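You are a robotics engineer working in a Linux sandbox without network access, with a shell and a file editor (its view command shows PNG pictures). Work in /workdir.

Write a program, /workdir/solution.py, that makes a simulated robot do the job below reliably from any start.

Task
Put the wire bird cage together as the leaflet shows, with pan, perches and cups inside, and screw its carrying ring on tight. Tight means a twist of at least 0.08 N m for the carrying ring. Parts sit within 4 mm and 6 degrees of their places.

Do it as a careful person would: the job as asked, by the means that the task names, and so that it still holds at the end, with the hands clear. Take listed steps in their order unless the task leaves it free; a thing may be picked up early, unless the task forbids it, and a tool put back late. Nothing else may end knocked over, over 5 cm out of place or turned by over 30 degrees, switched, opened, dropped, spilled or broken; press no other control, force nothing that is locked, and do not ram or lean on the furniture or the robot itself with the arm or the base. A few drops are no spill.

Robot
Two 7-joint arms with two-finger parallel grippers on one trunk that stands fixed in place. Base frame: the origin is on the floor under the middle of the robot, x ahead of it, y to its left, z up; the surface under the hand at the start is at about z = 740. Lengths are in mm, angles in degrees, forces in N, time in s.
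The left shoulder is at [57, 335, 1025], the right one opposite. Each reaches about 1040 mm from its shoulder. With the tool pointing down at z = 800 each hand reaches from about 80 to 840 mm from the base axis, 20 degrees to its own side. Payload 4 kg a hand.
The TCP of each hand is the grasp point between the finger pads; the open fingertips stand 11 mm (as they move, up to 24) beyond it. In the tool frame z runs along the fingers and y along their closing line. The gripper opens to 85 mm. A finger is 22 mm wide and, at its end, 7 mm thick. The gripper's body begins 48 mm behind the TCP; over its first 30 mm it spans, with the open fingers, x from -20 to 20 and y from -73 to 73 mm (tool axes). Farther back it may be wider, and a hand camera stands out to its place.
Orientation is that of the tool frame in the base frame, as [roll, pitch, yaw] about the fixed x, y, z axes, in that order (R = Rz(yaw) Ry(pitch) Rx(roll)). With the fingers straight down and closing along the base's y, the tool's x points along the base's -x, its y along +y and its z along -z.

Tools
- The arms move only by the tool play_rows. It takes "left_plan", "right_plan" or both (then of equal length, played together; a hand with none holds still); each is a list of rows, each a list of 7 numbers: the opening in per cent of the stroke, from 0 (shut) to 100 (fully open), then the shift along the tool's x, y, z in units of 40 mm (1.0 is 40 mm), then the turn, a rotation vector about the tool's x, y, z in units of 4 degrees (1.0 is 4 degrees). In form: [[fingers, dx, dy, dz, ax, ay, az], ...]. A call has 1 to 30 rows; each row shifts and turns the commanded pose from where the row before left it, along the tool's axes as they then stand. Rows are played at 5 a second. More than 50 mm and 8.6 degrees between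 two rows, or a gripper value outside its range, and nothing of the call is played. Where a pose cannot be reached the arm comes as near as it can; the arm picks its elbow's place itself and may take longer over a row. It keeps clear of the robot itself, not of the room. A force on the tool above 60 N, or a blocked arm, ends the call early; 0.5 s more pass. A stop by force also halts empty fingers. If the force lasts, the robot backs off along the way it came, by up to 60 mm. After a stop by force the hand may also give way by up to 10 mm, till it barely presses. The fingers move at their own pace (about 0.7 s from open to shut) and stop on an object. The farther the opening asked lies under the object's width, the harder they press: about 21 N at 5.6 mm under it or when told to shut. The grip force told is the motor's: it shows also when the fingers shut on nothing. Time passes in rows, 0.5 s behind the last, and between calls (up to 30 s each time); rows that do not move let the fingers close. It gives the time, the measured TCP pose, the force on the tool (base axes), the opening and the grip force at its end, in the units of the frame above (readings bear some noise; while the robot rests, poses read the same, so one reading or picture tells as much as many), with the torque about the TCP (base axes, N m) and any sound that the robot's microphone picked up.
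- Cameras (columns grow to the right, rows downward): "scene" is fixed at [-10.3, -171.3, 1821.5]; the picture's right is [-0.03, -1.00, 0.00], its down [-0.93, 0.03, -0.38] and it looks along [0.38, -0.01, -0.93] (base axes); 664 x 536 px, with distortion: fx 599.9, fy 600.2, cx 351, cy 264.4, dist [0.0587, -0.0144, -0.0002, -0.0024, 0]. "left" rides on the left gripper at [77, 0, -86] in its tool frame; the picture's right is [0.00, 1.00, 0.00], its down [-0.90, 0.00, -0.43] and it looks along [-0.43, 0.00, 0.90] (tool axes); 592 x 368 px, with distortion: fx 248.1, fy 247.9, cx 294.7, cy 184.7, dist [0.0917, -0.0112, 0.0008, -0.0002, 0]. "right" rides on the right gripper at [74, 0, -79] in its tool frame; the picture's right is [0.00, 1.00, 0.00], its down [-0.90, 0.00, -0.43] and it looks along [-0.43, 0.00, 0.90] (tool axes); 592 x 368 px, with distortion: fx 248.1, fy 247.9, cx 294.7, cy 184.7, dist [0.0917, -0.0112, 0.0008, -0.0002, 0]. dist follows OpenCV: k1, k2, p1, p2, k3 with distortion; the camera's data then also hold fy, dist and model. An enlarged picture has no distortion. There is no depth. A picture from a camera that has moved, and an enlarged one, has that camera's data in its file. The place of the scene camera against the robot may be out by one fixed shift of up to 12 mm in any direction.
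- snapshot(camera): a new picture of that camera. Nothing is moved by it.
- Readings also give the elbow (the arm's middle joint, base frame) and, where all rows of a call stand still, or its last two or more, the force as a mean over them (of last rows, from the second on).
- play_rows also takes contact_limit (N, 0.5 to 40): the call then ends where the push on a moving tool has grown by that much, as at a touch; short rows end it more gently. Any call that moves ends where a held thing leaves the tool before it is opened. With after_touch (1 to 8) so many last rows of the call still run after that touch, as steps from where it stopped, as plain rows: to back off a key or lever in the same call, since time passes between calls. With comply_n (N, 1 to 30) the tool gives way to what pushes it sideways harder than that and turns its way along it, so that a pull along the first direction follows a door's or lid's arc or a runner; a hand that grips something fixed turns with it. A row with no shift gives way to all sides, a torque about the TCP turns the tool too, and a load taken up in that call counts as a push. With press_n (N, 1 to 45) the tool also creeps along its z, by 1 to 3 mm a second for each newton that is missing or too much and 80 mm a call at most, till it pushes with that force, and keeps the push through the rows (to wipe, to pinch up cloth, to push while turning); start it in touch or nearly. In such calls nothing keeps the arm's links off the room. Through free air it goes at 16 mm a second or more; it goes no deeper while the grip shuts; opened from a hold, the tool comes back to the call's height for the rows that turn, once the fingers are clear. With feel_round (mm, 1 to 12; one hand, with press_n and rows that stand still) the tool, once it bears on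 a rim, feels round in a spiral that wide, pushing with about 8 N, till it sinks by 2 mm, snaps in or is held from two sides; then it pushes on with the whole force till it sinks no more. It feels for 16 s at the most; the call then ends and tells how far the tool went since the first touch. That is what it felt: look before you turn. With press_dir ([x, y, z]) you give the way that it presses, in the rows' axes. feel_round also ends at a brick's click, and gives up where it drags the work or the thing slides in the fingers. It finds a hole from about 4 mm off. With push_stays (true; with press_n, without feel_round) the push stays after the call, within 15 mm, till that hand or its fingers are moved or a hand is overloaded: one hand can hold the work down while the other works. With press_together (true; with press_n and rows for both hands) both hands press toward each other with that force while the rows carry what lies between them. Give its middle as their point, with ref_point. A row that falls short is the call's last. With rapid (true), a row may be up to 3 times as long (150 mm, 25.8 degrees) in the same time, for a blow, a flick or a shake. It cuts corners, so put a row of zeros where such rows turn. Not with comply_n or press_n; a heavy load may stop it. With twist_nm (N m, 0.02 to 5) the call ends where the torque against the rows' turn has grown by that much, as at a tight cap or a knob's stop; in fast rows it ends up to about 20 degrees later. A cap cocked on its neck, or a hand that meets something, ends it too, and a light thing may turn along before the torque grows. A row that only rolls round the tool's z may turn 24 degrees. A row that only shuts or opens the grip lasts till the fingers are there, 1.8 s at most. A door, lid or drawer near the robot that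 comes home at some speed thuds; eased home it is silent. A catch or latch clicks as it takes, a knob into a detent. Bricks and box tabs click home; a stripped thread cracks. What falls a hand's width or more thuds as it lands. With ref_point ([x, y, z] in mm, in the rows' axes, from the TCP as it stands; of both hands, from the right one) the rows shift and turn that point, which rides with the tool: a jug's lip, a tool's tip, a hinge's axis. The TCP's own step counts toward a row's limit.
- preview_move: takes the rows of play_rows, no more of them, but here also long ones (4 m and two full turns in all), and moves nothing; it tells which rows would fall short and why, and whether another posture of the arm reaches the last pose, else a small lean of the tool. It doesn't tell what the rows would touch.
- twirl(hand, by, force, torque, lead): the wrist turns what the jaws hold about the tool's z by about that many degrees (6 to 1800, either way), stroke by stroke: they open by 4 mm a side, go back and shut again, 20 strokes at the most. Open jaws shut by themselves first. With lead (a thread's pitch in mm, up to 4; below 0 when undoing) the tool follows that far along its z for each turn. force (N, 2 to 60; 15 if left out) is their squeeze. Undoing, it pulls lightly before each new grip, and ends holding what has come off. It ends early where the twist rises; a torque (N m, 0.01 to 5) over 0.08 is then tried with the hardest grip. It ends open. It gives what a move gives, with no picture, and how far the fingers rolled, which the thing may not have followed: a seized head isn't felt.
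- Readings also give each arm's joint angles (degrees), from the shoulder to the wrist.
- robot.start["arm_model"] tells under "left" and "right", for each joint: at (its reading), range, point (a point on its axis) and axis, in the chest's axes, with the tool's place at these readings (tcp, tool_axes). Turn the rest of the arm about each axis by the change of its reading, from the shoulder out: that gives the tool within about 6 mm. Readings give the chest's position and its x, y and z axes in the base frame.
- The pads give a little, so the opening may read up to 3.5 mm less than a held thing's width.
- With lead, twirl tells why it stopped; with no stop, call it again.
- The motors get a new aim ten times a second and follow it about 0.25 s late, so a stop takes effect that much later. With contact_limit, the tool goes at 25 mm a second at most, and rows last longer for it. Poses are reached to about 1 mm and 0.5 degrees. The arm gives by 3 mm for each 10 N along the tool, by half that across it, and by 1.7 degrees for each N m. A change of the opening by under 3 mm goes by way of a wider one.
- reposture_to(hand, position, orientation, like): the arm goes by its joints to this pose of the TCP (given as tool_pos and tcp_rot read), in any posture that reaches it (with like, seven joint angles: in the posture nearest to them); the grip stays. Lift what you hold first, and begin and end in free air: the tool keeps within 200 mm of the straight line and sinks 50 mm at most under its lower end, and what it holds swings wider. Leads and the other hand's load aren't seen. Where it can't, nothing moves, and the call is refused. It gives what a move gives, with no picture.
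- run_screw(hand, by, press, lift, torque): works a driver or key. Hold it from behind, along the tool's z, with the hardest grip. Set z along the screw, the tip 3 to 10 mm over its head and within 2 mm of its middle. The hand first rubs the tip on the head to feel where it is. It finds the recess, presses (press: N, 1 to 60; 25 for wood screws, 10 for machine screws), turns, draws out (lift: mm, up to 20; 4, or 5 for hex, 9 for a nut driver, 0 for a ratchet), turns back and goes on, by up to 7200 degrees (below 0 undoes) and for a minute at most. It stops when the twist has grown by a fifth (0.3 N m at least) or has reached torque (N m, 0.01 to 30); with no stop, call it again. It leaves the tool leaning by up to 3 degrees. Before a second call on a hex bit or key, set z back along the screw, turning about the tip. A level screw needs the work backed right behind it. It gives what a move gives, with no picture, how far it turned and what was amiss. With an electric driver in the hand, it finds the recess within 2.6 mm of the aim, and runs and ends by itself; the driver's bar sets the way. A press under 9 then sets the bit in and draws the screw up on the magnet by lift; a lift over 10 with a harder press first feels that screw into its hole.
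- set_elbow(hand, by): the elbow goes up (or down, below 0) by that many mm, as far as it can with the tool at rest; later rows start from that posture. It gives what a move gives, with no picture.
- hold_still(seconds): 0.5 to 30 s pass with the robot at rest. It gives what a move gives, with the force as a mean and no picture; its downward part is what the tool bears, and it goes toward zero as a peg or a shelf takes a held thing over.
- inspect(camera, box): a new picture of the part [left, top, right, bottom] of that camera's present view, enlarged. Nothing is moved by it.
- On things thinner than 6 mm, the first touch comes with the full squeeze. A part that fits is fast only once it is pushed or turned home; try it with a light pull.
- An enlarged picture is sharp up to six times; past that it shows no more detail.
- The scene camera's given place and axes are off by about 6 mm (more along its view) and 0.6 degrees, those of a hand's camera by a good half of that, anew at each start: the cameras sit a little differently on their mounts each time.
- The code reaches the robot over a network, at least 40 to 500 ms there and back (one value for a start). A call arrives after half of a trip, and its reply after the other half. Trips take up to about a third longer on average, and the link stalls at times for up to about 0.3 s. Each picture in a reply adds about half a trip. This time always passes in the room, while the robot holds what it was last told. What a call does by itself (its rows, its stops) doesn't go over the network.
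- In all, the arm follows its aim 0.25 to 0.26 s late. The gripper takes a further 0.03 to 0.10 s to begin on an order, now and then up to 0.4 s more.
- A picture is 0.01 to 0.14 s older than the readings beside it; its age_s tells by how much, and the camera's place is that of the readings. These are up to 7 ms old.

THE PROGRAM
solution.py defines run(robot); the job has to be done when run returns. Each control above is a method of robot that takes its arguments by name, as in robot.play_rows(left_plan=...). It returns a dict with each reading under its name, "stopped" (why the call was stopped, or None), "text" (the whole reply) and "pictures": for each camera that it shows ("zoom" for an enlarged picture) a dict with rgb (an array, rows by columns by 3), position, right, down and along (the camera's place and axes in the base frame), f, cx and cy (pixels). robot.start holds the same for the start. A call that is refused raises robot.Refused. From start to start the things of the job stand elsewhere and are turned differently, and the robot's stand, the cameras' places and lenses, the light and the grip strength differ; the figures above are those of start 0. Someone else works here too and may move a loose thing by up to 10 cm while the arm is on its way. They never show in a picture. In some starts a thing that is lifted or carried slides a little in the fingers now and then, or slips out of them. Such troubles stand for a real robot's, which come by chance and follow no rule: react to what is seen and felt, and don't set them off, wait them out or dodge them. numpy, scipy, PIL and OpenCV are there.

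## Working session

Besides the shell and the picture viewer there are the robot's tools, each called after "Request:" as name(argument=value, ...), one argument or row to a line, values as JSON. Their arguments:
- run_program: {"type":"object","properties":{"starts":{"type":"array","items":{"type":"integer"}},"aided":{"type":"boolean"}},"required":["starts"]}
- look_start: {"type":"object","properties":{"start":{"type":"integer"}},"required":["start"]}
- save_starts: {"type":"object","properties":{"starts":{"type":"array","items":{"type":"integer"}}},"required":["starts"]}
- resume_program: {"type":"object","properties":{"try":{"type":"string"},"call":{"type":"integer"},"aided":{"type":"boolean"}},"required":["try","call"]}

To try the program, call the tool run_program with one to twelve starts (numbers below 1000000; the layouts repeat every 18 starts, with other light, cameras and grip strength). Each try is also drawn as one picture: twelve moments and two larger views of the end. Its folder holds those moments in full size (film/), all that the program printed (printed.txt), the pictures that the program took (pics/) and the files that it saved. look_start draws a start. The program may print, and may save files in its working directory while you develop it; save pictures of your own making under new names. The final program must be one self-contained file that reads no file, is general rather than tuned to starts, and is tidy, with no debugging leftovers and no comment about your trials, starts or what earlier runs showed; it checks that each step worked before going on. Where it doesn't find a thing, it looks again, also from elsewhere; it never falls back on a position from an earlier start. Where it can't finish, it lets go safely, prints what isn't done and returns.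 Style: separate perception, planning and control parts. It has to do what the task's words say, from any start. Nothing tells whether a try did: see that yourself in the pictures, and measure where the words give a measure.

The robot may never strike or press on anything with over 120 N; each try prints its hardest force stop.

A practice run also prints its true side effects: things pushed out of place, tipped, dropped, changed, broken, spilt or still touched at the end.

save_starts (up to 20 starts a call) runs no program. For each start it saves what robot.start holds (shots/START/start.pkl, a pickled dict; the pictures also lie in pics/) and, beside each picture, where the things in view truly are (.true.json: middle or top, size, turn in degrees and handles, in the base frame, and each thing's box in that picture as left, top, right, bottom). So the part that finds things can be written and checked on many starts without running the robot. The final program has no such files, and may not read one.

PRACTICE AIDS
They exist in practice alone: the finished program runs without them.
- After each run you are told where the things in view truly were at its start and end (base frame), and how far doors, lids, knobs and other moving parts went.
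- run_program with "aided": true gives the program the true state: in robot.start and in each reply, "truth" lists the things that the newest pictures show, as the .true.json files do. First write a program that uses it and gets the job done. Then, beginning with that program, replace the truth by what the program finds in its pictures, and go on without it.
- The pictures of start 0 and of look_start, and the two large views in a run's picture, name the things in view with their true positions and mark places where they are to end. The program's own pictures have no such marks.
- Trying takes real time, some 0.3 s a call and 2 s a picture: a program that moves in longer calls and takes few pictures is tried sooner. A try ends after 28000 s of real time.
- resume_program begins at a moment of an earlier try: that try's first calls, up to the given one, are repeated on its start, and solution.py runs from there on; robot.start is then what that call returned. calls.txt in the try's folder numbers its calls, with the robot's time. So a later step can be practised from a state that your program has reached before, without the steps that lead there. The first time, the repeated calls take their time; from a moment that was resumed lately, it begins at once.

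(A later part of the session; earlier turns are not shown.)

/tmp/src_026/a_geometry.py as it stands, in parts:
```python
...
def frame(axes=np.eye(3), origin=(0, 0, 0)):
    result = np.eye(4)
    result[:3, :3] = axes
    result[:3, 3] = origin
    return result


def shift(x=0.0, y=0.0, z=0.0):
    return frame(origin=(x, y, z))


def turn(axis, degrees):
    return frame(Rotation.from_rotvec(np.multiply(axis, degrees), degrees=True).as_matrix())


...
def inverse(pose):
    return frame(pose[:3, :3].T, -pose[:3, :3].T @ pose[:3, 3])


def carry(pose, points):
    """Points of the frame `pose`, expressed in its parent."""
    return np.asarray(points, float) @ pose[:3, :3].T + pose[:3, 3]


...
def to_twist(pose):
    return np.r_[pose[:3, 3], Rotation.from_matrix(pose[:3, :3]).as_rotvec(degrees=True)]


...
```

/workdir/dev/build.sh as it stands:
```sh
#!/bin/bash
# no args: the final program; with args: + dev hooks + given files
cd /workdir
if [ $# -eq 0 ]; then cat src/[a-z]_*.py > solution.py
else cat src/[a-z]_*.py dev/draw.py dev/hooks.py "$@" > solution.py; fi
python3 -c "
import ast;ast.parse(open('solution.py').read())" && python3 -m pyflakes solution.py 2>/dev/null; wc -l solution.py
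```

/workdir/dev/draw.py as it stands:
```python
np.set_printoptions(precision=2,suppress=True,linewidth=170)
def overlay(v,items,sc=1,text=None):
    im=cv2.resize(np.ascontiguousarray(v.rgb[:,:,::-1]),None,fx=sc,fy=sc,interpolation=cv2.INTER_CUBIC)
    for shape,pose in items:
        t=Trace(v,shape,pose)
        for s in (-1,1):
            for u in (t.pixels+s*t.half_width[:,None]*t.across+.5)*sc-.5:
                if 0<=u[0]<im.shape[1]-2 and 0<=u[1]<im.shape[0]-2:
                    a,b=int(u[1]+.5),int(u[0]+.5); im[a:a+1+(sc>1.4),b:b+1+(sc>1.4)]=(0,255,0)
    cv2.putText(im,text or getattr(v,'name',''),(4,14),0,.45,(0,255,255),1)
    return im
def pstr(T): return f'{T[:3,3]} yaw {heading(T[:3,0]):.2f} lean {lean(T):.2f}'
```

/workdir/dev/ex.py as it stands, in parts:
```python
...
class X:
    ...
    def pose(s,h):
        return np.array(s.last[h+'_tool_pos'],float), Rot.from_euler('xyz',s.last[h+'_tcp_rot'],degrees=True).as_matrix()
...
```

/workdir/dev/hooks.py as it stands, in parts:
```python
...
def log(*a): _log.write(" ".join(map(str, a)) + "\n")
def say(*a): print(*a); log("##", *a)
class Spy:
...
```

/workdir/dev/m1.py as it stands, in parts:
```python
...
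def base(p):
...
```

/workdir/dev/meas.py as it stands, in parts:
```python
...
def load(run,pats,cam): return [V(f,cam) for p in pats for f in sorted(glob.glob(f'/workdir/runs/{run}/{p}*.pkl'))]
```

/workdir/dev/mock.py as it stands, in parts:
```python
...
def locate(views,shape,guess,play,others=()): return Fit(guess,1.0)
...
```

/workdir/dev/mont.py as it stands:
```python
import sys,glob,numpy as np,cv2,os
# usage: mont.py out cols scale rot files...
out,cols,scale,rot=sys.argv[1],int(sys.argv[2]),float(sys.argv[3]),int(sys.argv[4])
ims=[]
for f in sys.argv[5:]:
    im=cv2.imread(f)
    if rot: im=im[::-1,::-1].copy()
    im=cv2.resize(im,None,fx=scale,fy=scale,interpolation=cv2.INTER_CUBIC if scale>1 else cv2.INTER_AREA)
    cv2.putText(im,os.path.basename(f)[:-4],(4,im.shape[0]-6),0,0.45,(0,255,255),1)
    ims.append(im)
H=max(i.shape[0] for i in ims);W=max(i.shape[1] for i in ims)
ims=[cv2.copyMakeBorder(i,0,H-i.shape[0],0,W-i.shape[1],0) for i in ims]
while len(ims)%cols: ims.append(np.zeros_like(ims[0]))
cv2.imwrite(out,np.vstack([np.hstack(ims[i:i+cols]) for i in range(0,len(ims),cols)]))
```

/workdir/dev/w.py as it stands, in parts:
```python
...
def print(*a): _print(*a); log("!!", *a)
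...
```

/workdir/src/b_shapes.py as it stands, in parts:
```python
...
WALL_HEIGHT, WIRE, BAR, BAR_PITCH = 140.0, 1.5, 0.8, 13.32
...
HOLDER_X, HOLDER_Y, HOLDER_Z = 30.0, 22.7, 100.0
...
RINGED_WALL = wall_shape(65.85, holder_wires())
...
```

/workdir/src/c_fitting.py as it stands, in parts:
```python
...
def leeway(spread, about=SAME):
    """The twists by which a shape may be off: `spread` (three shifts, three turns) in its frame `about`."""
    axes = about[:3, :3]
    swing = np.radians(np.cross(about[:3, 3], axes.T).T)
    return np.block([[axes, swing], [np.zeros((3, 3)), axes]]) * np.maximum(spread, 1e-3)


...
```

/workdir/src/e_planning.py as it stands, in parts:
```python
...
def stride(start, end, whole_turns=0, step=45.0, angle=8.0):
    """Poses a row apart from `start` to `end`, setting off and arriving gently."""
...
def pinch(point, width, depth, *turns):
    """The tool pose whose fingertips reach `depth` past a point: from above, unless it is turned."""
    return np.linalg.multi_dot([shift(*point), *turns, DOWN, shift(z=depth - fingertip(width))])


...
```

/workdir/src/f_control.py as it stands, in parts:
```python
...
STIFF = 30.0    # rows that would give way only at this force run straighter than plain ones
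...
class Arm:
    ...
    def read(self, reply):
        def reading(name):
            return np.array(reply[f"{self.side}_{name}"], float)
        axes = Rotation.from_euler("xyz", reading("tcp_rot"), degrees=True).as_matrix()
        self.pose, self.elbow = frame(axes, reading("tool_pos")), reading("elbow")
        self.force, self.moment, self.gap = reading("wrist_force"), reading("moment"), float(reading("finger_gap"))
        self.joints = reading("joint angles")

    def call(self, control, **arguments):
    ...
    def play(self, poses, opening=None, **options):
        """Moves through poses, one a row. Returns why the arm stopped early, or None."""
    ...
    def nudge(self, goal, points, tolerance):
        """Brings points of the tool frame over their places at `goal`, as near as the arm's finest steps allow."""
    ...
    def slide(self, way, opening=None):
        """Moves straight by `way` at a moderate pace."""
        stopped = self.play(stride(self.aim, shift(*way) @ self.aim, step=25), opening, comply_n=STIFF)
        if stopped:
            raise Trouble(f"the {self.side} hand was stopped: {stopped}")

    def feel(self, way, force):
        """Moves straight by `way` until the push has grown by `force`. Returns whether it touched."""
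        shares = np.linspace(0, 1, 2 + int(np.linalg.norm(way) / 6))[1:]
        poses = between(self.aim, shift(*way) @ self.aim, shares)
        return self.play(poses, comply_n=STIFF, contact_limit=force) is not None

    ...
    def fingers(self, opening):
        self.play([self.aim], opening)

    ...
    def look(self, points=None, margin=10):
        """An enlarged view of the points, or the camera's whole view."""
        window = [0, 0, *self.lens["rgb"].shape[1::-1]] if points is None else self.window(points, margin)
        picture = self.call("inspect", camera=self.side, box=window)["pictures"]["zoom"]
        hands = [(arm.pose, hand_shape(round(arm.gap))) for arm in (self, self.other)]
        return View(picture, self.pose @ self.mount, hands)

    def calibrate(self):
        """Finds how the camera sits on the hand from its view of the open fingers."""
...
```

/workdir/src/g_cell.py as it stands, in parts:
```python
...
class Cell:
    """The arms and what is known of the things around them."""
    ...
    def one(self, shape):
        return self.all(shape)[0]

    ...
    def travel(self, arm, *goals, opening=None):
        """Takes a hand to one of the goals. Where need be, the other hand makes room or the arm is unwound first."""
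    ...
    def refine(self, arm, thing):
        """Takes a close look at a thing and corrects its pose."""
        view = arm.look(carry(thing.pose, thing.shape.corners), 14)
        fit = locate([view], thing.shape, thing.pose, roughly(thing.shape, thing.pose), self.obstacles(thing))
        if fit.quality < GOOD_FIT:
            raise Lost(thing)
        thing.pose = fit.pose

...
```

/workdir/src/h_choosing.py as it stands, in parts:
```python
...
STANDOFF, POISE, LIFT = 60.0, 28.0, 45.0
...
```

```bash
cd /workdir; cat dev/hooks.py; cat dev/lg.sh; cat dev/lib.py
```

```text
# ---- development hooks (never part of the final program)
import os, pickle, time
np.set_printoptions(precision=2, suppress=True, linewidth=200)
_log = open("log.txt", "w", buffering=1)
_count = {"view": 0, "fit": 0, "call": 0}
SHAPE_NAMES = {id(v): k for k, v in list(globals().items()) if isinstance(v, Shape)}
def log(*a): _log.write(" ".join(map(str, a)) + "\n")
def say(*a): print(*a); log("##", *a)
class Spy:
    def __init__(s, robot):
        s.robot, s.start, s.Refused, s.last = robot, robot.start, robot.Refused, robot.start
        s.truth = {}
        s.note(robot.start)
    def note(s, r):
        if r.get("truth"): s.seen = r["truth"]
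    def __getattr__(s, name):
        def call(**k):
            _count["call"] += 1
            try: r = getattr(s.robot, name)(**k)
            except s.Refused as e:
                log(_count["call"], name, "REFUSED", e); raise
            s.note(r)
            if "right_tool_pos" in r: s.last = r
            sides = [h for h in ("left", "right") if f"{h}_plan" in k or k.get("hand") == h]
            short = {a: (len(b) if a.endswith("_plan") else b) for a, b in k.items()}
            extra = ""
            for h in sides:
                if f"{h}_tool_pos" in r:
                    extra += f" {h[0]} {r[h+'_tool_pos']} {r[h+'_tcp_rot']} F{r[h+'_wrist_force']} M{r[h+'_moment']} gap {r[h+'_finger_gap']} J{[round(j) for j in r[h+'_joint angles']]}"
            notes = [l for l in r["text"].split("\n") if l.strip() and not l.startswith(("time_s", "left_", "right_", "chest"))] if name not in ("inspect", "snapshot") else []
            log(_count["call"], r.get("time_s", ""), name, short, extra, "STOP " + str(r["stopped"]) if r.get("stopped") else "", " | ".join(notes)[:400])
            return r
        return call
_look, _locate = Arm.look, locate
def _spy_look(self, *a, **k):
    v = _look(self, *a, **k)
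    v.name = f"v{_count['view']:03d}_c{_count['call']}{self.side[0]}"; _count["view"] += 1
    v.tool = self.pose
    return v
Arm.look = _spy_look
def dump_view(v):
    os.makedirs("views", exist_ok=True)
    name = getattr(v, "name", "x")
    if not os.path.exists(f"views/{name}.pkl"):
        hands = [(p, [g for g in range(90) if hand_shape(g) is sh][0]) for p, sh in v.screens]
        pickle.dump(dict(png=cv2.imencode(".png", v.rgb)[1], f=v.focal, cx=v.centre[0] + .5, cy=v.centre[1] + .5, pose=v.pose, hands=hands, tool=getattr(v, "tool", None)), open(f"views/{name}.pkl", "wb"))
    return name
def locate(views, shape, guess, play, others=()):
    fit = _locate(views, shape, guess, play, others)
    n = _count["fit"]; _count["fit"] += 1
    what = SHAPE_NAMES.get(id(shape), "?")
    os.makedirs("fits", exist_ok=True)
    log(f"  fit {n} {what} q={fit.quality:.2f} n={sum(map(len, fit.traces))} {pstr(fit.pose)} moved {to_twist(inverse(guess) @ fit.pose)} {[getattr(v,'name','') for v in views]}")
    ims = [overlay(v, [(shape, fit.pose)], text=f"{n} {what} q{fit.quality:.2f} {getattr(v,'name','')}") for v in views]
    H = max(i.shape[0] for i in ims)
    cv2.imwrite(f"fits/{n:03d}_{what}.jpg", np.hstack([cv2.copyMakeBorder(i, 0, H - i.shape[0], 0, 0, 0) for i in ims]), [cv2.IMWRITE_JPEG_QUALITY, 88])
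    pickle.dump(dict(views=[dump_view(v) for v in views], shape=what, guess=guess, play=play, pose=fit.pose, q=fit.quality, others=[(p, SHAPE_NAMES.get(id(sh))) for p, sh in others]), open(f"fits/{n:03d}.pkl", "wb"))
    return fit
#!/bin/bash
# dev/lg.sh RUN [from] [to] : condensed log
f=$(ls /workdir/runs/$1*/log.txt)
grep -v " inspect " $f | sed -E 's/ +(left|right) joints allow a turn[^|]*//; s/play_rows //; s/_plan//; s/, .comply_n.: 30.0/,S/; s/contact_limit/cl/; s/\[.v[0-9]+_(c[0-9]+[lr]).*/\1/' | tr -d "'" | sed -n "${2:-1},${3:-\$}p" | cut -c1-${W:-210}
import sys,pickle,glob,time,os,json
for f in sorted(glob.glob('/workdir/src/[a-z]_*.py')): exec(compile(open(f).read(),f,'exec'))
exec(open('/workdir/dev/draw.py').read())
def sheet(ims,cols=3,out='a',scale=1):
    H=max(i.shape[0] for i in ims);W=max(i.shape[1] for i in ims)
    ims=[cv2.copyMakeBorder(i,0,H-i.shape[0],0,W-i.shape[1],0) for i in ims]
    while len(ims)%cols: ims.append(np.zeros_like(ims[0]))
    im=np.vstack([np.hstack(ims[i:i+cols]) for i in range(0,len(ims),cols)])
    if scale!=1: im=cv2.resize(im,None,fx=scale,fy=scale,interpolation=cv2.INTER_AREA)
    cv2.imwrite(f'/workdir/view/{out}.png',im)
NOM=frame(Rotation.from_rotvec([-19.98,-20.0,88.37],degrees=True).as_matrix(),[76.8,0,-86.1])
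def oldv(run,pats,cam,mount=NOM):
    out=[]
    for p in pats:
        for f in sorted(glob.glob(f'/workdir/runs/{run}/{p}*.pkl')):
            d=pickle.load(open(f,'rb')); p_,R=d['tool'][cam]; T=frame(R,p_)
            v=View(d,T@mount,[(T,hand_shape(85))]); v.name=os.path.basename(f)[:-4]; v.tool=T; out.append(v)
    return out
def load_view(run,name):
    d=pickle.load(open(glob.glob(f'/workdir/runs/{run}*/views/{name}.pkl')[0],'rb'))
    v=View(dict(rgb=cv2.imdecode(d['png'],1),f=d['f'],cx=d['cx'],cy=d['cy']),d['pose'],[(p,hand_shape({41:85,0:2}.get(g,g) if run.startswith('015') else g)) for p,g in d['hands']]); v.name=name; v.tool=d['tool']; return v
def load_fit(run,n):
    d=pickle.load(open(glob.glob(f'/workdir/runs/{run}*/fits/{n:03d}.pkl')[0],'rb'))
    d['views']=[load_view(run,v) for v in d['views']]; d['name']=d['shape']; d['shape']=globals()[d['shape']]
    d['others']=[(p,globals()[k]) for p,k in d['others'] if k in globals()]; return d
def fk_points(start,side,J):
    m=start['arm_model'][side]; T=frame(np.array(start['chest axes']).T,start['chest position']); pts=[]
    for a,j,p,ax in zip(m['at'],J,m['point'],m['axis']):
        pts.append(carry(T,p)); T=T@shift(*p)@turn(unit(ax),j-a)@shift(*-np.array(p))
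    return pts+[carry(T,m['tcp'])]
```

```bash
cd /workdir; sed -n 364,380p runs/028_start74/log.txt | cut -c1-330; sed -n 626,638p runs/028_start74/log.txt | cut -c1-330; ls runs/028_start74/pics | sed -n 1,400p | tr '\n' ' ' | cut -c1-1500; grep -rn "H0\|H1\|H2\|H3" runs/02*/log.txt | grep "wall" | cut -c1-200 | grep -v 028_start74
```

```text
>> choose  cpu 152
## plan ringed wall left grip H0 cost 2.80 from [220.29  10.79 745.4 ] yaw 85.41 lean 90.08 to [ 380.   -200.    980.45] yaw 0.00 lean 0.00
>> pick cpu 154
194  preview_move {'left_plan': 16}   every row is in reach
195 352.1 play_rows {'left_plan': 30}  l [281.8, 5.9, 854.2] [179.7, -0.1, 175.3] F[-0.7, -0.7, -0.1] M[-0.03, 0.04, -0.02] gap 32.8 J[37, 29, -26, 112, 18, 43, 111]  left joints allow a turn about the tool's z of: [110.0, -330.0]
196 353.1 play_rows {'left_plan': 2}  l [281.8, 6.1, 826.5] [179.8, 0.0, 175.3] F[0.4, -0.2, 0.1] M[0.02, -0.01, 0.0] gap 32.8 J[38, 32, -24, 114, 21, 38, 109]  left joints allow a turn about the tool's z of: [110.0, -310.0]
197  inspect {'camera': 'left', 'box': [98, 71, 500, 321]}   
  fit 99 RINGED_WALL q=0.98 n=600 [220.65  10.48 744.31] yaw 85.41 lean 90.02 moved [-0.28 -1.09  0.39 -0.05  0.   -0.15] ['v061_c197l']
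198 355.0 play_rows {'left_plan': 4, 'comply_n': 30.0}  l [282.7, 6.0, 795.6] [-179.5, 0.0, 175.3] F[0.5, -0.2, -0.4] M[0.01, -0.02, 0.03] gap 32.8 J[40, 36, -22, 116, 23, 32, 107]  left joints allow a turn about the tool's z of: [110.0, -310.0]
199 356.7 play_rows {'left_plan': 5, 'comply_n': 30.0, 'contact_limit': 4}  l [282.6, 5.3, 767.8] [-179.5, 0.0, 175.3] F[0.3, -0.4, 0.0] M[-0.01, -0.01, 0.0] gap 32.8 J[42, 39, -19, 116, 26, 28, 105]  left joints allow a turn about the tool's z of: [110.0, -330.0]
200 358.2 play_rows {'left_plan': 5, 'press_n': 2.5, 'press_dir': [-0.0, 0.008726535498373959, 0.9999619230641712]}  l [282.9, 4.9, 763.5] [-179.5, 0.1, 175.3] F[0.0, -0.7, 0.8] M[0.01, 0.03, -0.06] gap 32.8 J[42, 40, -19, 116, 26, 27, 105]  left joints allow a turn about the tool's z of: [110.0, -340.0]
201 359.4 play_rows {'left_plan': 1}  l [283.3, 5.1, 765.7] [-179.5, 0.0, 175.3] F[-0.5, 1.7, 8.6] M[0.05, 0.14, -0.03] gap 0.1 J[42, 40, -19, 116, 26, 28, 105]  left joints allow a turn about the tool's z of: [110.0, -340.0]
!! Setback: the ringed wall is not between the fingers.
>> recover cpu 156
202 361.0 play_rows {'left_plan': 1}  l [283.1, 5.5, 765.8] [-179.5, 0.0, 175.3] F[-0.3, 0.3, -0.7] M[-0.01, -0.05, -0.01] gap 32.8 J[42, 40, -19, 116, 26, 28, 105]  left joints allow a turn about the tool's z of: [110.0, -340.0]
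203 362.6 play_rows {'left_plan': 5, 'comply_n': 30.0}  l [283.1, 5.1, 815.9] [-179.5, 0.1, 175.3] F[0.4, 0.0, -0.5] M[0.0, 0.0, -0.02] gap 32.8 J[38, 34, -24, 114, 22, 36, 108]  left joints allow a turn about the tool's z of: [110.0, -310.0]
>> find ringed wall cpu 156
## plan ringed wall left grip H0 cost 2.66 from [219.66  11.35 744.76] yaw 85.71 lean 90.21 to [ 380.   -200.    980.45] yaw 0.00 lean 0.00
>> pick cpu 232
323  preview_move {'left_plan': 17}   every row is in reach
324 575.1 play_rows {'left_plan': 30}  l [281.7, 5.5, 892.5] [179.6, -0.3, 175.5] F[0.3, 0.3, -0.1] M[0.0, -0.02, 0.02] gap 33.5 J[33, 26, -31, 109, 17, 50, 112]  left joints allow a turn about the tool's z of: [110.0, -340.0]
325 576.5 play_rows {'left_plan': 4}  l [282.0, 5.7, 827.6] [179.6, -0.3, 175.5] F[-0.1, 0.2, 0.6] M[-0.01, 0.01, 0.01] gap 33.5 J[36, 33, -27, 113, 23, 40, 107]  left joints allow a turn about the tool's z of: [110.0, -320.0]
326  inspect {'camera': 'left', 'box': [101, 70, 500, 318]}   
  fit 189 RINGED_WALL q=0.99 n=600 [220.82  10.67 744.28] yaw 85.63 lean 90.04 moved [-0.59 -0.46  1.21 -0.18 -0.08 -0.42] ['v091_c326l']
327 578.4 play_rows {'left_plan': 4, 'comply_n': 30.0}  l [282.6, 6.4, 795.4] [-180.0, 0.1, 175.6] F[0.2, -0.3, 0.4] M[-0.01, 0.0, 0.0] gap 33.5 J[38, 36, -24, 115, 26, 34, 104]  left joints allow a turn about the tool's z of: [110.0, -320.0]
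328 580.0 play_rows {'left_plan': 5, 'comply_n': 30.0, 'contact_limit': 4}  l [282.4, 5.5, 767.3] [-180.0, 0.1, 175.6] F[0.5, -0.2, 0.3] M[-0.03, -0.02, 0.01] gap 33.5 J[40, 40, -21, 116, 29, 29, 102]  left joints allow a turn about the tool's z of: [110.0, -340.0]
329 581.6 play_rows {'left_plan': 5, 'press_n': 2.5, 'press_dir': [0.0017453283658983088, 1.2246063538223773e-16, 0.9999984769132876]}  l [282.7, 5.3, 763.3] [-180.0, 0.1, 175.6] F[0.7, 0.7, 1.3] M[0.0, 0.0, -0.01] gap 33.5 J[41, 40, -21, 116, 29, 29, 101]  left joints allow a turn about the tool's z of: [110.0, -350.0]
330 582.8 play_rows {'left_plan': 1}  l [282.7, 4.5, 765.7] [-179.9, 0.1, 176.0] F[-0.3, 0.9, 8.1] M[0.01, 0.08, -0.02] gap 0.0 J[40, 40, -21, 116, 29, 29, 101]  left joints allow a turn about the tool's z of: [110.0, -350.0]
!! Setback: the ringed wall is not between the fingers.
>> recover cpu 234
000_left.json 000_left.png 000_right.json 000_right.png 000_scene.json 000_scene.png 001_zoom.json 001_zoom.png 002_zoom.json 002_zoom.png 006_zoom.json 006_zoom.png 009_zoom.json 009_zoom.png 013_zoom.json 013_zoom.png 016_zoom.json 016_zoom.png 020_zoom.json 020_zoom.png 023_zoom.json 023_zoom.png 027_zoom.json 027_zoom.png 028_zoom.json 028_zoom.png 029_zoom.json 029_zoom.png 030_zoom.json 030_zoom.png 031_zoom.json 031_zoom.png 032_zoom.json 032_zoom.png 036_zoom.json 036_zoom.png 037_zoom.json 037_zoom.png 038_zoom.json 038_zoom.png 039_zoom.json 039_zoom.png 040_zoom.json 040_zoom.png 041_zoom.json 041_zoom.png 045_zoom.json 045_zoom.png 049_zoom.json 049_zoom.png 053_zoom.json 053_zoom.png 057_zoom.json 057_zoom.png 061_zoom.json 061_zoom.png 067_zoom.json 067_zoom.png 071_zoom.json 071_zoom.png 075_zoom.json 075_zoom.png 078_zoom.json 078_zoom.png 089_zoom.json 089_zoom.png 092_zoom.json 092_zoom.png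 093_zoom.json 093_zoom.png 097_zoom.json 097_zoom.png 098_zoom.json 098_zoom.png 107_zoom.json 107_zoom.png 111_zoom.json 111_zoom.png 115_zoom.json 115_zoom.png 118_zoom.json 118_zoom.png 122_zoom.json 122_zoom.png 125_zoom.json 125_zoom.png 129_zoom.json 129_zoom.png 141_zoom.json 141_zoom.png 144_zoom.json 144_zoom.png 145_zoom.json 145_zoom.png 148_zoom.json 148_zoom.png 149_zoom.json 149_zoom.png 158_zoom.json 158_zoom.png 162_zoom.json 162_zoom.png 173_zoom.json 173_zoom.png 175_zoom.json 175_zoom.png 176_zoom.json 176_zoom.png 179_zoom.json 179_zoom.png 180_zoom.js
```

```bash
cd /workdir; grep -rn "grip H" runs/0[12]*/log.txt | cut -c1-190 | grep -v 028_start74 | head -40; ls runs/ | tr '\n' ' '; python3 dev/mont.py view/a.png 2 1.0 0 runs/028_start74/fits/099_RINGED_WALL.jpg runs/028_start74/pics/197_zoom.png
```

```text
runs/026_start54/log.txt:426:## plan cup right grip H3 cost 1.83 from [ 302.31 -628.54  753.68] yaw -4.11 lean 65.19 to [527.08  19.91 750.94] yaw 120.00 lean 0.00
runs/026_start57/log.txt:654:## plan carrying ring right grip H5 cost 1.22 from [ 226.26 -452.82  742.28] yaw 90.79 lean 0.17 to [ 350.4  -469.09  750.41] yaw 90.00 lean 0.00
runs/026_start62/log.txt:404:## plan cup right grip H5 cost 2.78 from [ 389.49 -633.77  751.68] yaw -8.31 lean 66.10 to [543.95  47.11 749.33] yaw 150.00 lean 0.00
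runs/026_start62/log.txt:454:## plan cup right grip H5 cost 4.02 from [ 260.65 -564.9   751.48] yaw -85.37 lean 68.12 to [543.95  47.11 749.33] yaw 150.00 lean 0.00
runs/026_start65/log.txt:198:## plan long wall left grip H6 cost 0.93 from [650.49 167.72 751.19] yaw -89.55 lean 4.33 to [480.     0.   861.32] yaw 30.00 lean 0.00
runs/026_start65/log.txt:506:## plan carrying ring right grip H2 cost 3.19 from [ 380.96 -676.4   756.94] yaw 9.16 lean 105.90 to [480.   200.   981.32] yaw -150.00 lean 0.00
runs/026_start65/log.txt:541:## plan carrying ring right grip H2 cost 3.06 from [ 622.02 -388.97  766.76] yaw 113.46 lean 106.09 to [480.   200.   981.32] yaw -150.00 lean 0.00
runs/028_start72/log.txt:478:## plan cup right grip H3 cost 1.75 from [ 302.3  -628.27  753.11] yaw -4.47 lean 65.93 to [437.2   30.92 750.04] yaw 150.00 lean 0.00
runs/028_start75/log.txt:558:## plan carrying ring right grip H5 cost 1.25 from [ 225.73 -452.74  740.67] yaw 90.91 lean 0.22 to [ 349.94 -466.99  749.57] yaw -150.00 lean 0.00
runs/028_start76/log.txt:471:## plan cup right grip H4 cost 2.19 from [ 301.49 -593.39  752.84] yaw -58.35 lean 65.48 to [566.36  -6.55 751.27] yaw 150.00 lean 0.00
runs/028_start78/log.txt:633:## plan carrying ring right grip H3 cost 2.42 from [ 377.18 -495.26  765.65] yaw -1.54 lean 106.29 to [480.   200.   980.65] yaw 120.00 lean 0.00
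runs/028_start78/log.txt:699:## plan carrying ring right grip H2 cost 2.60 from [ 377.   -494.57  774.4 ] yaw -1.77 lean 106.47 to [380.   200.   980.65] yaw -150.00 lean 0.00
runs/028_start78/log.txt:742:## plan carrying ring right grip H2 cost 2.83 from [ 392.67 -482.63  765.43] yaw -5.06 lean 106.33 to [480.     0.   980.65] yaw 60.00 lean 0.00
runs/028_start79/log.txt:658:## plan carrying ring right grip H9 cost 2.54 from [ 437.97 -623.2   752.72] yaw -107.47 lean 80.66 to [540.17  26.34 751.08] yaw 150.00 lean 0.00
runs/028_start81/log.txt:473:## plan cup right grip H5 cost 3.42 from [ 296.06 -584.45  752.19] yaw -105.92 lean 64.51 to [588.75  15.22 751.  ] yaw 150.00 lean 0.00
002_start1 003_start4 004_start4 005_start16 006_start16 007_start16 008_start16 009_start16 010_start16 011_start16 012_start16 013_start1 014_start12 015_start12 015_start7 016_start7 017_start12 018_start12 019_start1 020_start1 021_start3 022_start20 023_start18 023_start19 023_start21 023_start22 023_start23 023_start24 023_start25 023_start26 023_start27 024_start28 024_start29 024_start30 024_start31 024_start32 024_start33 024_start34 024_start35 025_start36 025_start37 025_start38 025_start39 025_start40 025_start41 025_start42 025_start43 025_start44 025_start45 025_start46 025_start47 026_start54 026_start55 026_start56 026_start57 026_start59 026_start61 026_start62 026_start65 027_start56 028_start72 028_start74 028_start75 028_start76 028_start77 028_start78 028_start79 028_start81 [ WARN:0@0.029] global loadsave.cpp:275 findDecoder imread_('runs/028_start74/pics/197_zoom.png'): can't open/read file: check file path/integrity
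Traceback (most recent call last):
  File "/workdir/dev/mont.py", line 8, in <module>
    im=cv2.resize(im,None,fx=scale,fy=scale,interpolation=cv2.INTER_CUBIC if scale>1 else cv2.INTER_AREA)
cv2.error: OpenCV(4.12.0) /io/opencv/modules/imgproc/src/resize.cpp:4208: error: (-215:Assertion failed) !ssize.empty() in function 'resize'
```

View /workdir/view/a.png

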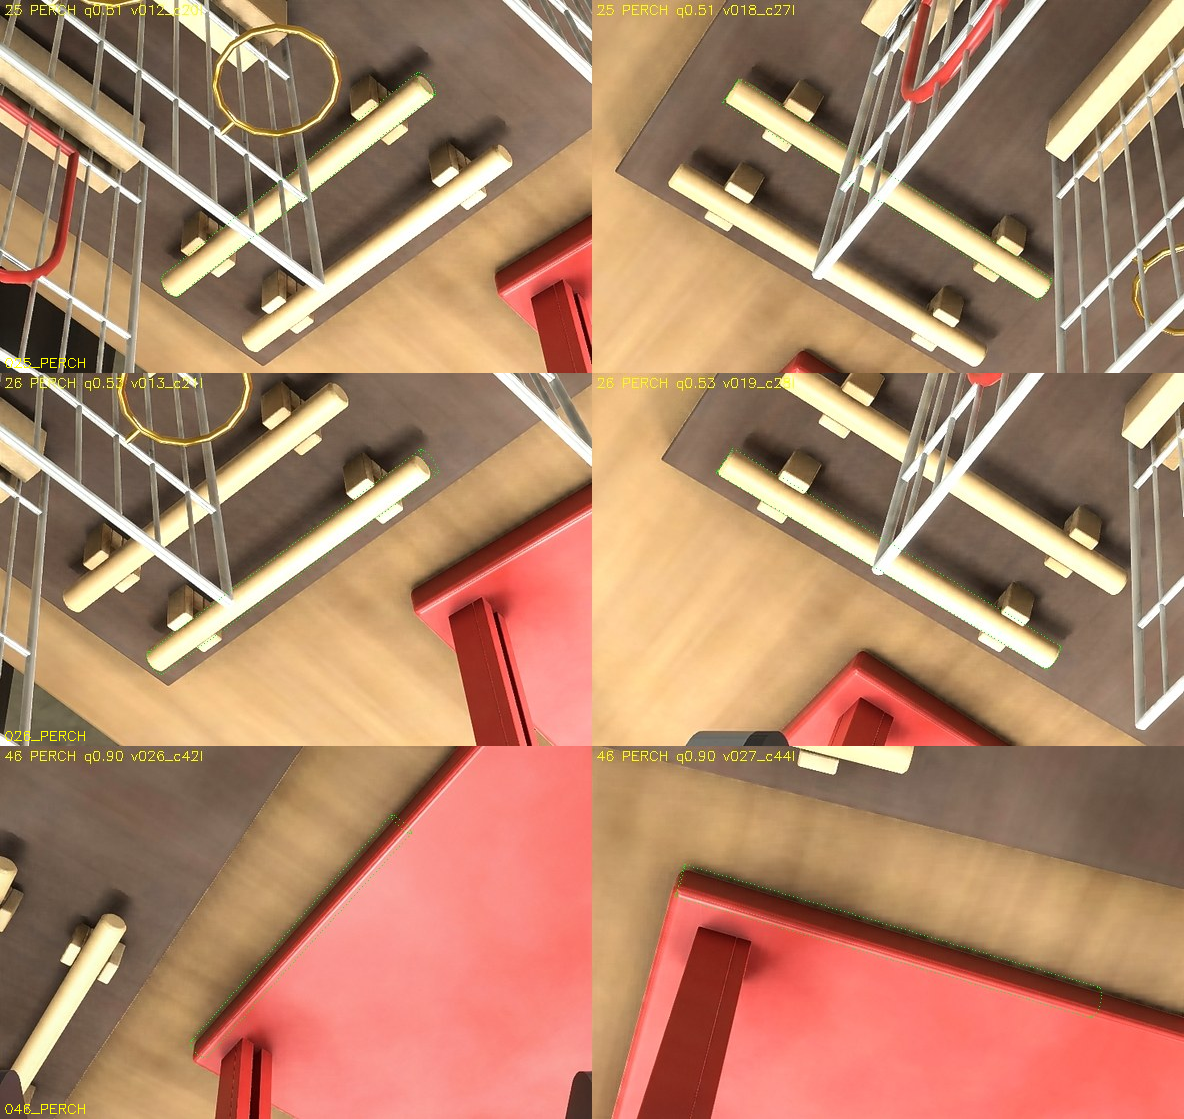

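```bash
cd /workdir; ls runs/028_start74/pics | grep png | sed -n 58,72p | tr '\n' ' '; python3 dev/mont.py view/a.png 2 1.3 0 runs/028_start74/fits/099_RINGED_WALL.jpg runs/028_start74/fits/189_RINGED_WALL.jpg; python3 - <<'PYEOF'
import pickle,cv2,glob
d=pickle.load(open(glob.glob('/workdir/runs/028_start74/views/v061_c197l.pkl')[0],'rb'))
im=cv2.imdecode(d['png'],1); print(im.shape)
cv2.imwrite('/workdir/view/a.png',cv2.resize(im[:,:,::-1],None,fx=2.2,fy=2.2,interpolation=cv2.INTER_CUBIC))
PYEOF
```

```text
195_zoom.png 204_zoom.png 206_zoom.png 207_zoom.png 211_zoom.png 212_zoom.png 221_zoom.png 226_zoom.png 236_zoom.png 241_zoom.png 244_zoom.png 247_zoom.png 251_zoom.png 260_zoom.png 263_zoom.png (373, 592, 3)
```

View /workdir/view/a.png

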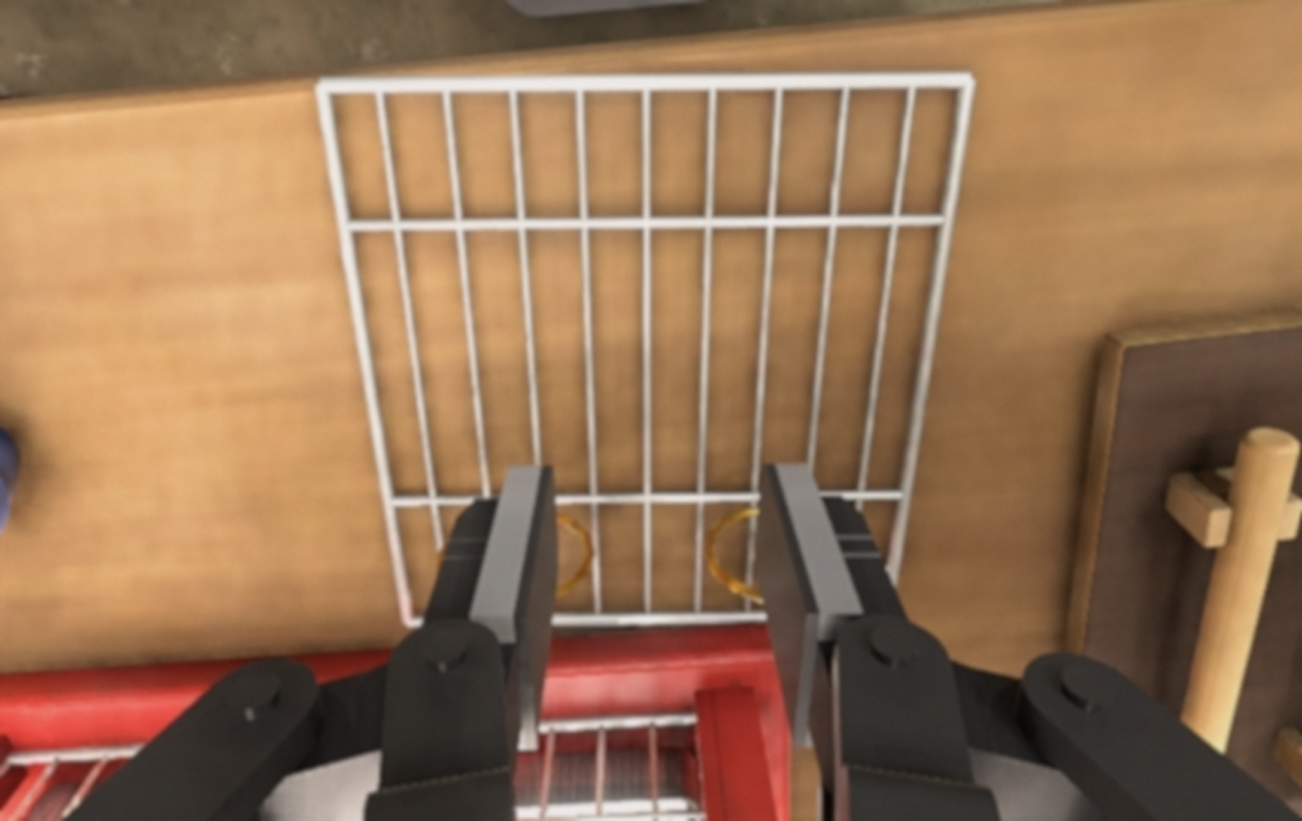

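```bash
cd /workdir; python3 - <<'PYEOF'
import pickle,numpy as np
np.set_printoptions(precision=4,suppress=True)
d=pickle.load(open('runs/028_start74/fits/099.pkl','rb'))
print(d['pose'].round(4).tolist())
for p,k in d['others']: print(k,p[:3,3])
print([p.round(4).tolist() for p,k in d['others'] if k=='BASE'])
PYEOF
cat src/c_fitting.py
```

```text
[[0.08, 0.0007, 0.9968, 220.6544], [0.9968, 0.0036, -0.08, 10.4793], [-0.0037, 1.0, -0.0004, 744.3084], [0.0, 0.0, 0.0, 1.0]]
LEAFLET [764.6697 -27.3073 735.    ]
BASE [448.7647 -82.6146 741.3568]
RACK [442.6642 256.9121 740.6052]
DOOR_WALL [449.7091  17.3508 755.5704]
LONG_WALL [518.7775 -83.2944 755.276 ]
LONG_WALL [378.7837 -81.9949 755.4375]
PERCH [366.9563 182.799  768.4872]
PERCH [368.4034 140.0566 768.5701]
ROOF [ 571.3592 -453.197   748.9447]
PAN [448.7806 -82.6447 755.3568]
CUP [ 390.7311 -616.5329  742.5453]
CUP [ 291.6071 -158.6277  742.5841]
RING [ 306.0356 -546.1244  751.7351]
[[[0.0093, -1.0, 0.0011, 448.7647], [1.0, 0.0093, -0.0021, -82.6146], [0.0021, 0.0012, 1.0, 741.3568], [0.0, 0.0, 0.0, 1.0]]]
# ----------------------------------------------------------------------------
# Perception: fitting a shape's outline to pictures
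# ----------------------------------------------------------------------------

class View:
    """A picture without distortion and the frame of its camera (x right, y down, z ahead).

    `screens` are the (pose, shape) pairs of the hands, which hide what lies behind them.
    """

    def __init__(self, picture, pose, screens=()):
        self.rgb, self.focal = picture["rgb"], picture["f"]
        self.centre = np.array([picture["cx"], picture["cy"]]) - 0.5
        self.size = np.array(self.rgb.shape[1::-1])
        self.pose, self.eye, self.screens = pose, pose[:3, 3], list(screens)

    @cached_property
    def smooth(self):
        return cv2.GaussianBlur(self.rgb.astype(np.float32), (0, 0), 0.8)

    def project(self, points):
        """Pixels and depths of points."""
        local = carry(inverse(self.pose), points)
        depth = np.maximum(local[..., 2], 1e-3)
        return local[..., :2] / depth[..., None] * self.focal + self.centre, depth

    def ray(self, pixels):
        flat = (np.asarray(pixels, float) - self.centre) / self.focal
        return unit(np.concatenate([flat, np.ones_like(flat[..., :1])], -1) @ self.pose[:3, :3].T)

    def at_height(self, pixels, height):
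        ray = self.ray(pixels)
        return self.eye + ray * (height - self.eye[2]) / np.minimum(ray[..., 2:], -1e-3)

    def shows(self, points, others=()):
        """Which points are inside the picture and hidden neither by a hand nor by `others`."""
        pixels, depth = self.project(points)
        seen = (depth > 30) & np.all((pixels > 3) & (pixels < self.size - 4), axis=-1)
        for pose, shape in [*self.screens, *others]:
            back = inverse(pose)
            seen[seen] = ~shape.hides(carry(back, points[seen]), carry(back, self.eye))
        return seen


class Trace:
    """The outline of a shape at a pose in one view, with the edge strength across it."""

    MOST_POINTS = 600

    def __init__(self, view, shape, pose, others=()):
        self.view = view
        eye = carry(inverse(pose), view.eye)
        spacing = np.clip(4 * np.linalg.norm(eye - shape.middle) / view.focal, 0.5, 5)
        points, tangents, radii = shape.outline(eye, spacing)
        pixels, depth = view.project(carry(pose, points))
        run = view.project(carry(pose, points + 0.2 * tangents))[0] - pixels
        broadside = np.linalg.norm(run, axis=1) * depth / view.focal > 0.04
        keep = np.flatnonzero(view.shows(carry(pose, points), others) & broadside)
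        if len(keep) > self.MOST_POINTS:
            keep = keep[np.linspace(0, len(keep) - 1, self.MOST_POINTS).astype(int)]
        self.points, self.pixels, self.along = points[keep], pixels[keep], unit(run[keep])
        self.across = self.along[:, ::-1] * [1, -1]
        self.scale = view.focal / depth[keep]
        self.half_width = radii[keep] * self.scale
        self.trust, self.found = np.zeros(len(keep)), self.pixels

    def __len__(self):
        return len(self.points)

    def strength(self, reach):
        """Edge strength (0 to 1) at whole-pixel offsets from -reach to reach across each point."""
        wire = np.where(self.half_width > 0, np.hypot(self.half_width, 0.8), 0)[:, None]

        def slope(offsets):
            rise = 0
            for along, side in itertools.product((-1.5, 0, 1.5), (-1, 1)):
                at = (self.pixels[:, None] + (offsets + 0.7 * side)[..., None] * self.across[:, None]
                      + along * self.along[:, None]).astype(np.float32)
                rise = rise + side * cv2.remap(self.view.smooth, at[..., 0], at[..., 1], cv2.INTER_LINEAR,
                                               borderMode=cv2.BORDER_REPLICATE)
            return np.linalg.norm(rise, axis=-1) / 3

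        offsets = np.arange(-reach, reach + 1.0)
        value = slope(offsets - wire)
        if wire.any():
            value = np.sqrt(value * slope(offsets + wire))
        return value / (value + 25)

    def match(self, tolerance):
        """Finds the best edge within about `tolerance` mm of each point."""
        spread = np.maximum(tolerance * self.scale, 1.0)
        reach = int(np.ceil(2 * spread.max())) + 1
        value = self.strength(reach)
        left, middle, right = value[:, :-2], value[:, 1:-1], value[:, 2:]
        offsets = np.arange(1 - reach, reach) + 0.5 * (right - left) / np.maximum(2 * middle - left - right, 1e-6)
        peak = (middle >= left) & (middle > right) & (middle > 0.2)
        merit = np.where(peak, middle * np.exp(-0.5 * np.minimum((offsets / spread[:, None]) ** 2, 50)), 0)
        rows, best = np.arange(len(self)), merit.argmax(1)
        self.trust = np.where(merit[rows, best] > 0.02, middle[rows, best], 0)
        self.found = self.pixels + np.where(self.trust > 0, offsets[rows, best], 0)[:, None] * self.across

    def misfit(self, pose):
        """How far (px) each point lies from its matched edge at that pose."""
        return ((self.view.project(carry(pose, self.points))[0] - self.found) * self.across).sum(1)

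    def on_edge(self, pose):
        """Which points lie on their edges, given that the camera's aim may be a tenth of a degree off."""
        sways = np.radians(list(itertools.product((0, -0.05, 0.05, -0.1, 0.1), repeat=2))) * self.view.focal
        close = (self.trust > 0) & (abs(self.misfit(pose) - sways @ self.across.T) < np.maximum(0.45 * self.scale, 0.9))
        return close[close.sum(1).argmax()]

    def rates(self, pose):
        """Pixels across the outline for a small twist of the shape."""
        relative = inverse(self.view.pose) @ pose
        local = carry(relative, self.points)
        flat = local[:, :2] / local[:, 2:]
        pull = np.c_[self.across, -(self.across * flat).sum(1)] * self.view.focal / local[:, 2:] @ relative[:3, :3]
        return np.c_[pull, np.radians(np.cross(self.points, pull))]


@dataclass
class Fit:
    """Where a shape was found. `quality` is the share of its outline that lies on edges."""
    pose: np.ndarray
    quality: float = 0.0
    traces: list = field(default_factory=list)


def leeway(spread, about=SAME):
    """The twists by which a shape may be off: `spread` (three shifts, three turns) in its frame `about`."""
    axes = about[:3, :3]
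    swing = np.radians(np.cross(about[:3, 3], axes.T).T)
    return np.block([[axes, swing], [np.zeros((3, 3)), axes]]) * np.maximum(spread, 1e-3)


def trace_all(views, shape, pose, others=()):
    traces = (Trace(view, shape, pose, others) for view in views)
    return [trace for trace in traces if len(trace) >= 8]


def search(traces, pose, play):
    """The pose with the strongest outline within the leeway `play` of the given one."""
    random = np.random.default_rng(0)
    rates = [trace.rates(pose) @ play for trace in traces]
    reaches = [int(np.clip(2.5 * np.linalg.norm(rate, axis=1).max(), 4, 150)) for rate in rates]
    profiles = [trace.strength(reach).astype(np.float32) for trace, reach in zip(traces, reaches)]
    profiles = [profile - cv2.blur(profile, (41, 1)) * 0.7 for profile in profiles]
    in_mm = np.vstack([rate / trace.scale[:, None] for rate, trace in zip(rates, traces)])
    stiffness = in_mm.T @ in_mm / len(in_mm)
    tries = np.vstack([np.zeros(6), random.normal(size=(2000, 6))])
    for blur in np.geomspace(max(0.22 * np.sqrt(np.trace(stiffness)), 0.3), 0.2, 7):
        score = -0.003 * (tries ** 2).sum(1)
        for trace, rate, reach, profile in zip(traces, rates, reaches, profiles):
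            soft = cv2.GaussianBlur(profile, (0, 1), max(blur * np.median(trace.scale), 0.5))
            rows = np.arange(0, len(trace), 2)
            columns = np.clip(np.rint(tries @ rate[rows].T).astype(int) + reach, 0, 2 * reach)
            score = score + soft[rows, columns].sum(1) * 2 / len(in_mm)
        best = tries[np.argsort(-score)[:80]]
        jitter = np.linalg.cholesky(np.linalg.inv(stiffness / blur ** 2 + 4 * np.eye(6)))
        tries = np.vstack([best, np.repeat(best, 8, 0) + 0.6 * random.normal(size=(640, 6)) @ jitter.T])
    return pose @ from_twist(play @ best[0])


def adjust(traces, pose, guess, play, tolerance):
    """Robust least squares on matched traces, held loosely to the guess."""
    for softening in (2, 1, 1):
        normal, pull = np.eye(6), -np.linalg.solve(play, to_twist(inverse(guess) @ pose))
        for trace in traces:
            misfit, rate = trace.misfit(pose), trace.rates(pose) @ play
            outlying = misfit / np.maximum(0.5 * tolerance * trace.scale, 0.6) / softening
            weight = trace.trust / (0.25 + (0.15 * trace.scale) ** 2) / (1 + outlying ** 2) * min(1, 150 / len(trace))
            normal = normal + rate.T @ (rate * weight[:, None])
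            pull = pull - rate.T @ (misfit * weight)
        pose = pose @ from_twist(play @ np.linalg.solve(normal, pull))
    return pose


def locate(views, shape, guess, play, others=()):
    """Finds a shape within the leeway `play` of a guess. `others` are (pose, shape) pairs that may hide it."""
    pose = guess
    for share in (1, 0.3):
        traces = trace_all(views, shape, pose, others)
        if not traces:
            return Fit(guess)
        pose = search(traces, pose, play * share)
    for tolerance in (0.8, 0.5, 0.35):
        traces = trace_all(views, shape, pose, others)
        if not traces:
            return Fit(guess)
        for trace in traces:
            trace.match(tolerance)
        pose = adjust(traces, pose, guess, play, tolerance)
    return Fit(pose, np.concatenate([trace.on_edge(pose) for trace in traces]).mean(), traces)
```

```bash
cd /workdir; cat > dev/x_wall.py <<'PYEOF'
def run(robot):
    robot = Spy(robot)
    cell = Cell(robot); arm = cell.arms[0]
    arm.calibrate()
    def ortho(m):
        m = np.array(m); return frame(Rotation.from_matrix(m[:3,:3]).as_matrix(), m[:3,3])
    wall = cell.one(RINGED_WALL)
    wall.pose = ortho([[0.08, 0.0007, 0.9968, 220.6544], [0.9968, 0.0036, -0.08, 10.4793], [-0.0037, 1.0, -0.0004, 744.3084], [0.0, 0.0, 0.0, 1.0]])
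    cell.base.pose = ortho([[0.0093, -1.0, 0.0011, 448.7647], [1.0, 0.0093, -0.0021, -82.6146], [0.0021, 0.0012, 1.0, 741.3568], [0.0, 0.0, 0.0, 1.0]])
    span = 2 * (BAR_PITCH + BAR)
    def flat(x, z, width, depth): return pinch((x, 0, z), width, depth, turn(X, -90), turn(Z, -90))
    def trial(name, pose, width, opening, push, shut, lift=25):
        log("## trial", name)
        try:
            cell.travel(arm, wall.pose @ pose @ shift(z=-STANDOFF), opening=opening)
            cell.refine(arm, wall)
            goal = wall.pose @ pose
            arm.aim = arm.pose
            arm.play(stride(arm.pose, goal @ shift(z=-POISE), step=25), opening, comply_n=STIFF)
            arm.nudge(goal @ shift(z=-POISE), [(0, 0, 15)], 0.7)
            arm.feel(goal[:3, 3] - arm.pose[:3, 3], 4)
            if push:
                arm.play([arm.aim] * 8, press_n=push, press_dir=[0, 0, 1]); arm.aim = arm.pose
            z0, f0 = arm.pose[2, 3], arm.force[2]
            out = []
            for s in shut:
                arm.fingers(s)
                out.append(f"ask {s:.1f}: gap {arm.gap} grip {robot.last['left_grasp_force']} z {arm.pose[2,3]:.1f} Fz {arm.force[2]}")
            say(name, f"z {z0:.1f} Fz {f0} |", " | ".join(out), "off", to_twist(inverse(goal) @ arm.pose)[:3])
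            if arm.gap > width - 3.5:
                grip = inverse(arm.pose) @ wall.pose
                arm.slide(Z * lift)
                r = arm.call("hold_still", seconds=1.5)
                view = arm.look(carry(arm.pose @ grip, RINGED_WALL.corners), 14)
                fit = locate([view], RINGED_WALL, arm.pose @ grip, leeway((3, 3, 3, 4, 4, 4), inverse(grip)))
                say("   lifted: gap", arm.gap, "F", arm.force, "q", round(fit.quality, 2), to_twist(inverse(arm.pose @ grip) @ fit.pose))
                arm.feel(-Z * (lift + 2), 2)
            arm.fingers(opening)
            arm.slide(Z * 50)
        except Trouble as t:
            say(name, "trouble", t); wall.pose = wall.last if wall.pose is None else wall.pose
            arm.fingers(opening); arm.slide(Z * 50)
    cell.travel(arm, wall.pose @ flat(0, 62, span, .5) @ shift(z=-200), opening=33)
    trial("3 bars gentle", flat(0, 62, span, .5), span, span + 5, 2.5, [span - 1.5])
    trial("3 bars gentle, push 8", flat(0, 62, span, .5), span, span + 5, 8, [span - 1.5])
    trial("3 bars 3 under, push 8", flat(0, 62, span, .5), span, span + 5, 8, [span - 3])
    trial("3 bars shut, push 18", flat(0, 62, span, .5), span, span + 5, 18, [0])
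    trial("frame + bar", flat((65.85 + 39.96 - .8) / 2, 62, 26.7, .5), 26.7, 32, 8, [24.5])
    trial("ring", pinch((-22, HOLDER_Y, HOLDER_Z), 2, 17, turn(X, -90)), 2, 24, 0, [0])
    trial("ring2", pinch((22, HOLDER_Y, HOLDER_Z), 2, 17, turn(X, -90), turn(Z, 180)), 2, 24, 0, [0])
PYEOF
dev/build.sh dev/x_wall.py; python3 - <<'PYEOF'
exec(open('/workdir/dev/lib.py').read())
np.set_printoptions(precision=2,suppress=True)
W=np.array([[0.08, 0.0007, 0.9968, 220.6544], [0.9968, 0.0036, -0.08, 10.4793], [-0.0037, 1.0, -0.0004, 744.3084], [0.0, 0.0, 0.0, 1.0]])
print(W@pinch((0,0,62),28,.5,turn(X,-90),turn(Z,-90)))
print(W@pinch((-22, HOLDER_Y, HOLDER_Z), 2, 17, turn(X, -90)))
PYEOF
```

```text
2189 solution.py
[[ -1.     0.08  -0.   282.47]
 [  0.08   1.    -0.     5.6 ]
 [  0.    -0.    -1.   767.58]
 [  0.     0.     0.     1.  ]]
[[ -0.08  -1.    -0.   318.6 ]
 [ -1.     0.08  -0.   -19.34]
 [  0.     0.    -1.   774.26]
 [  0.     0.     0.     1.  ]]
```

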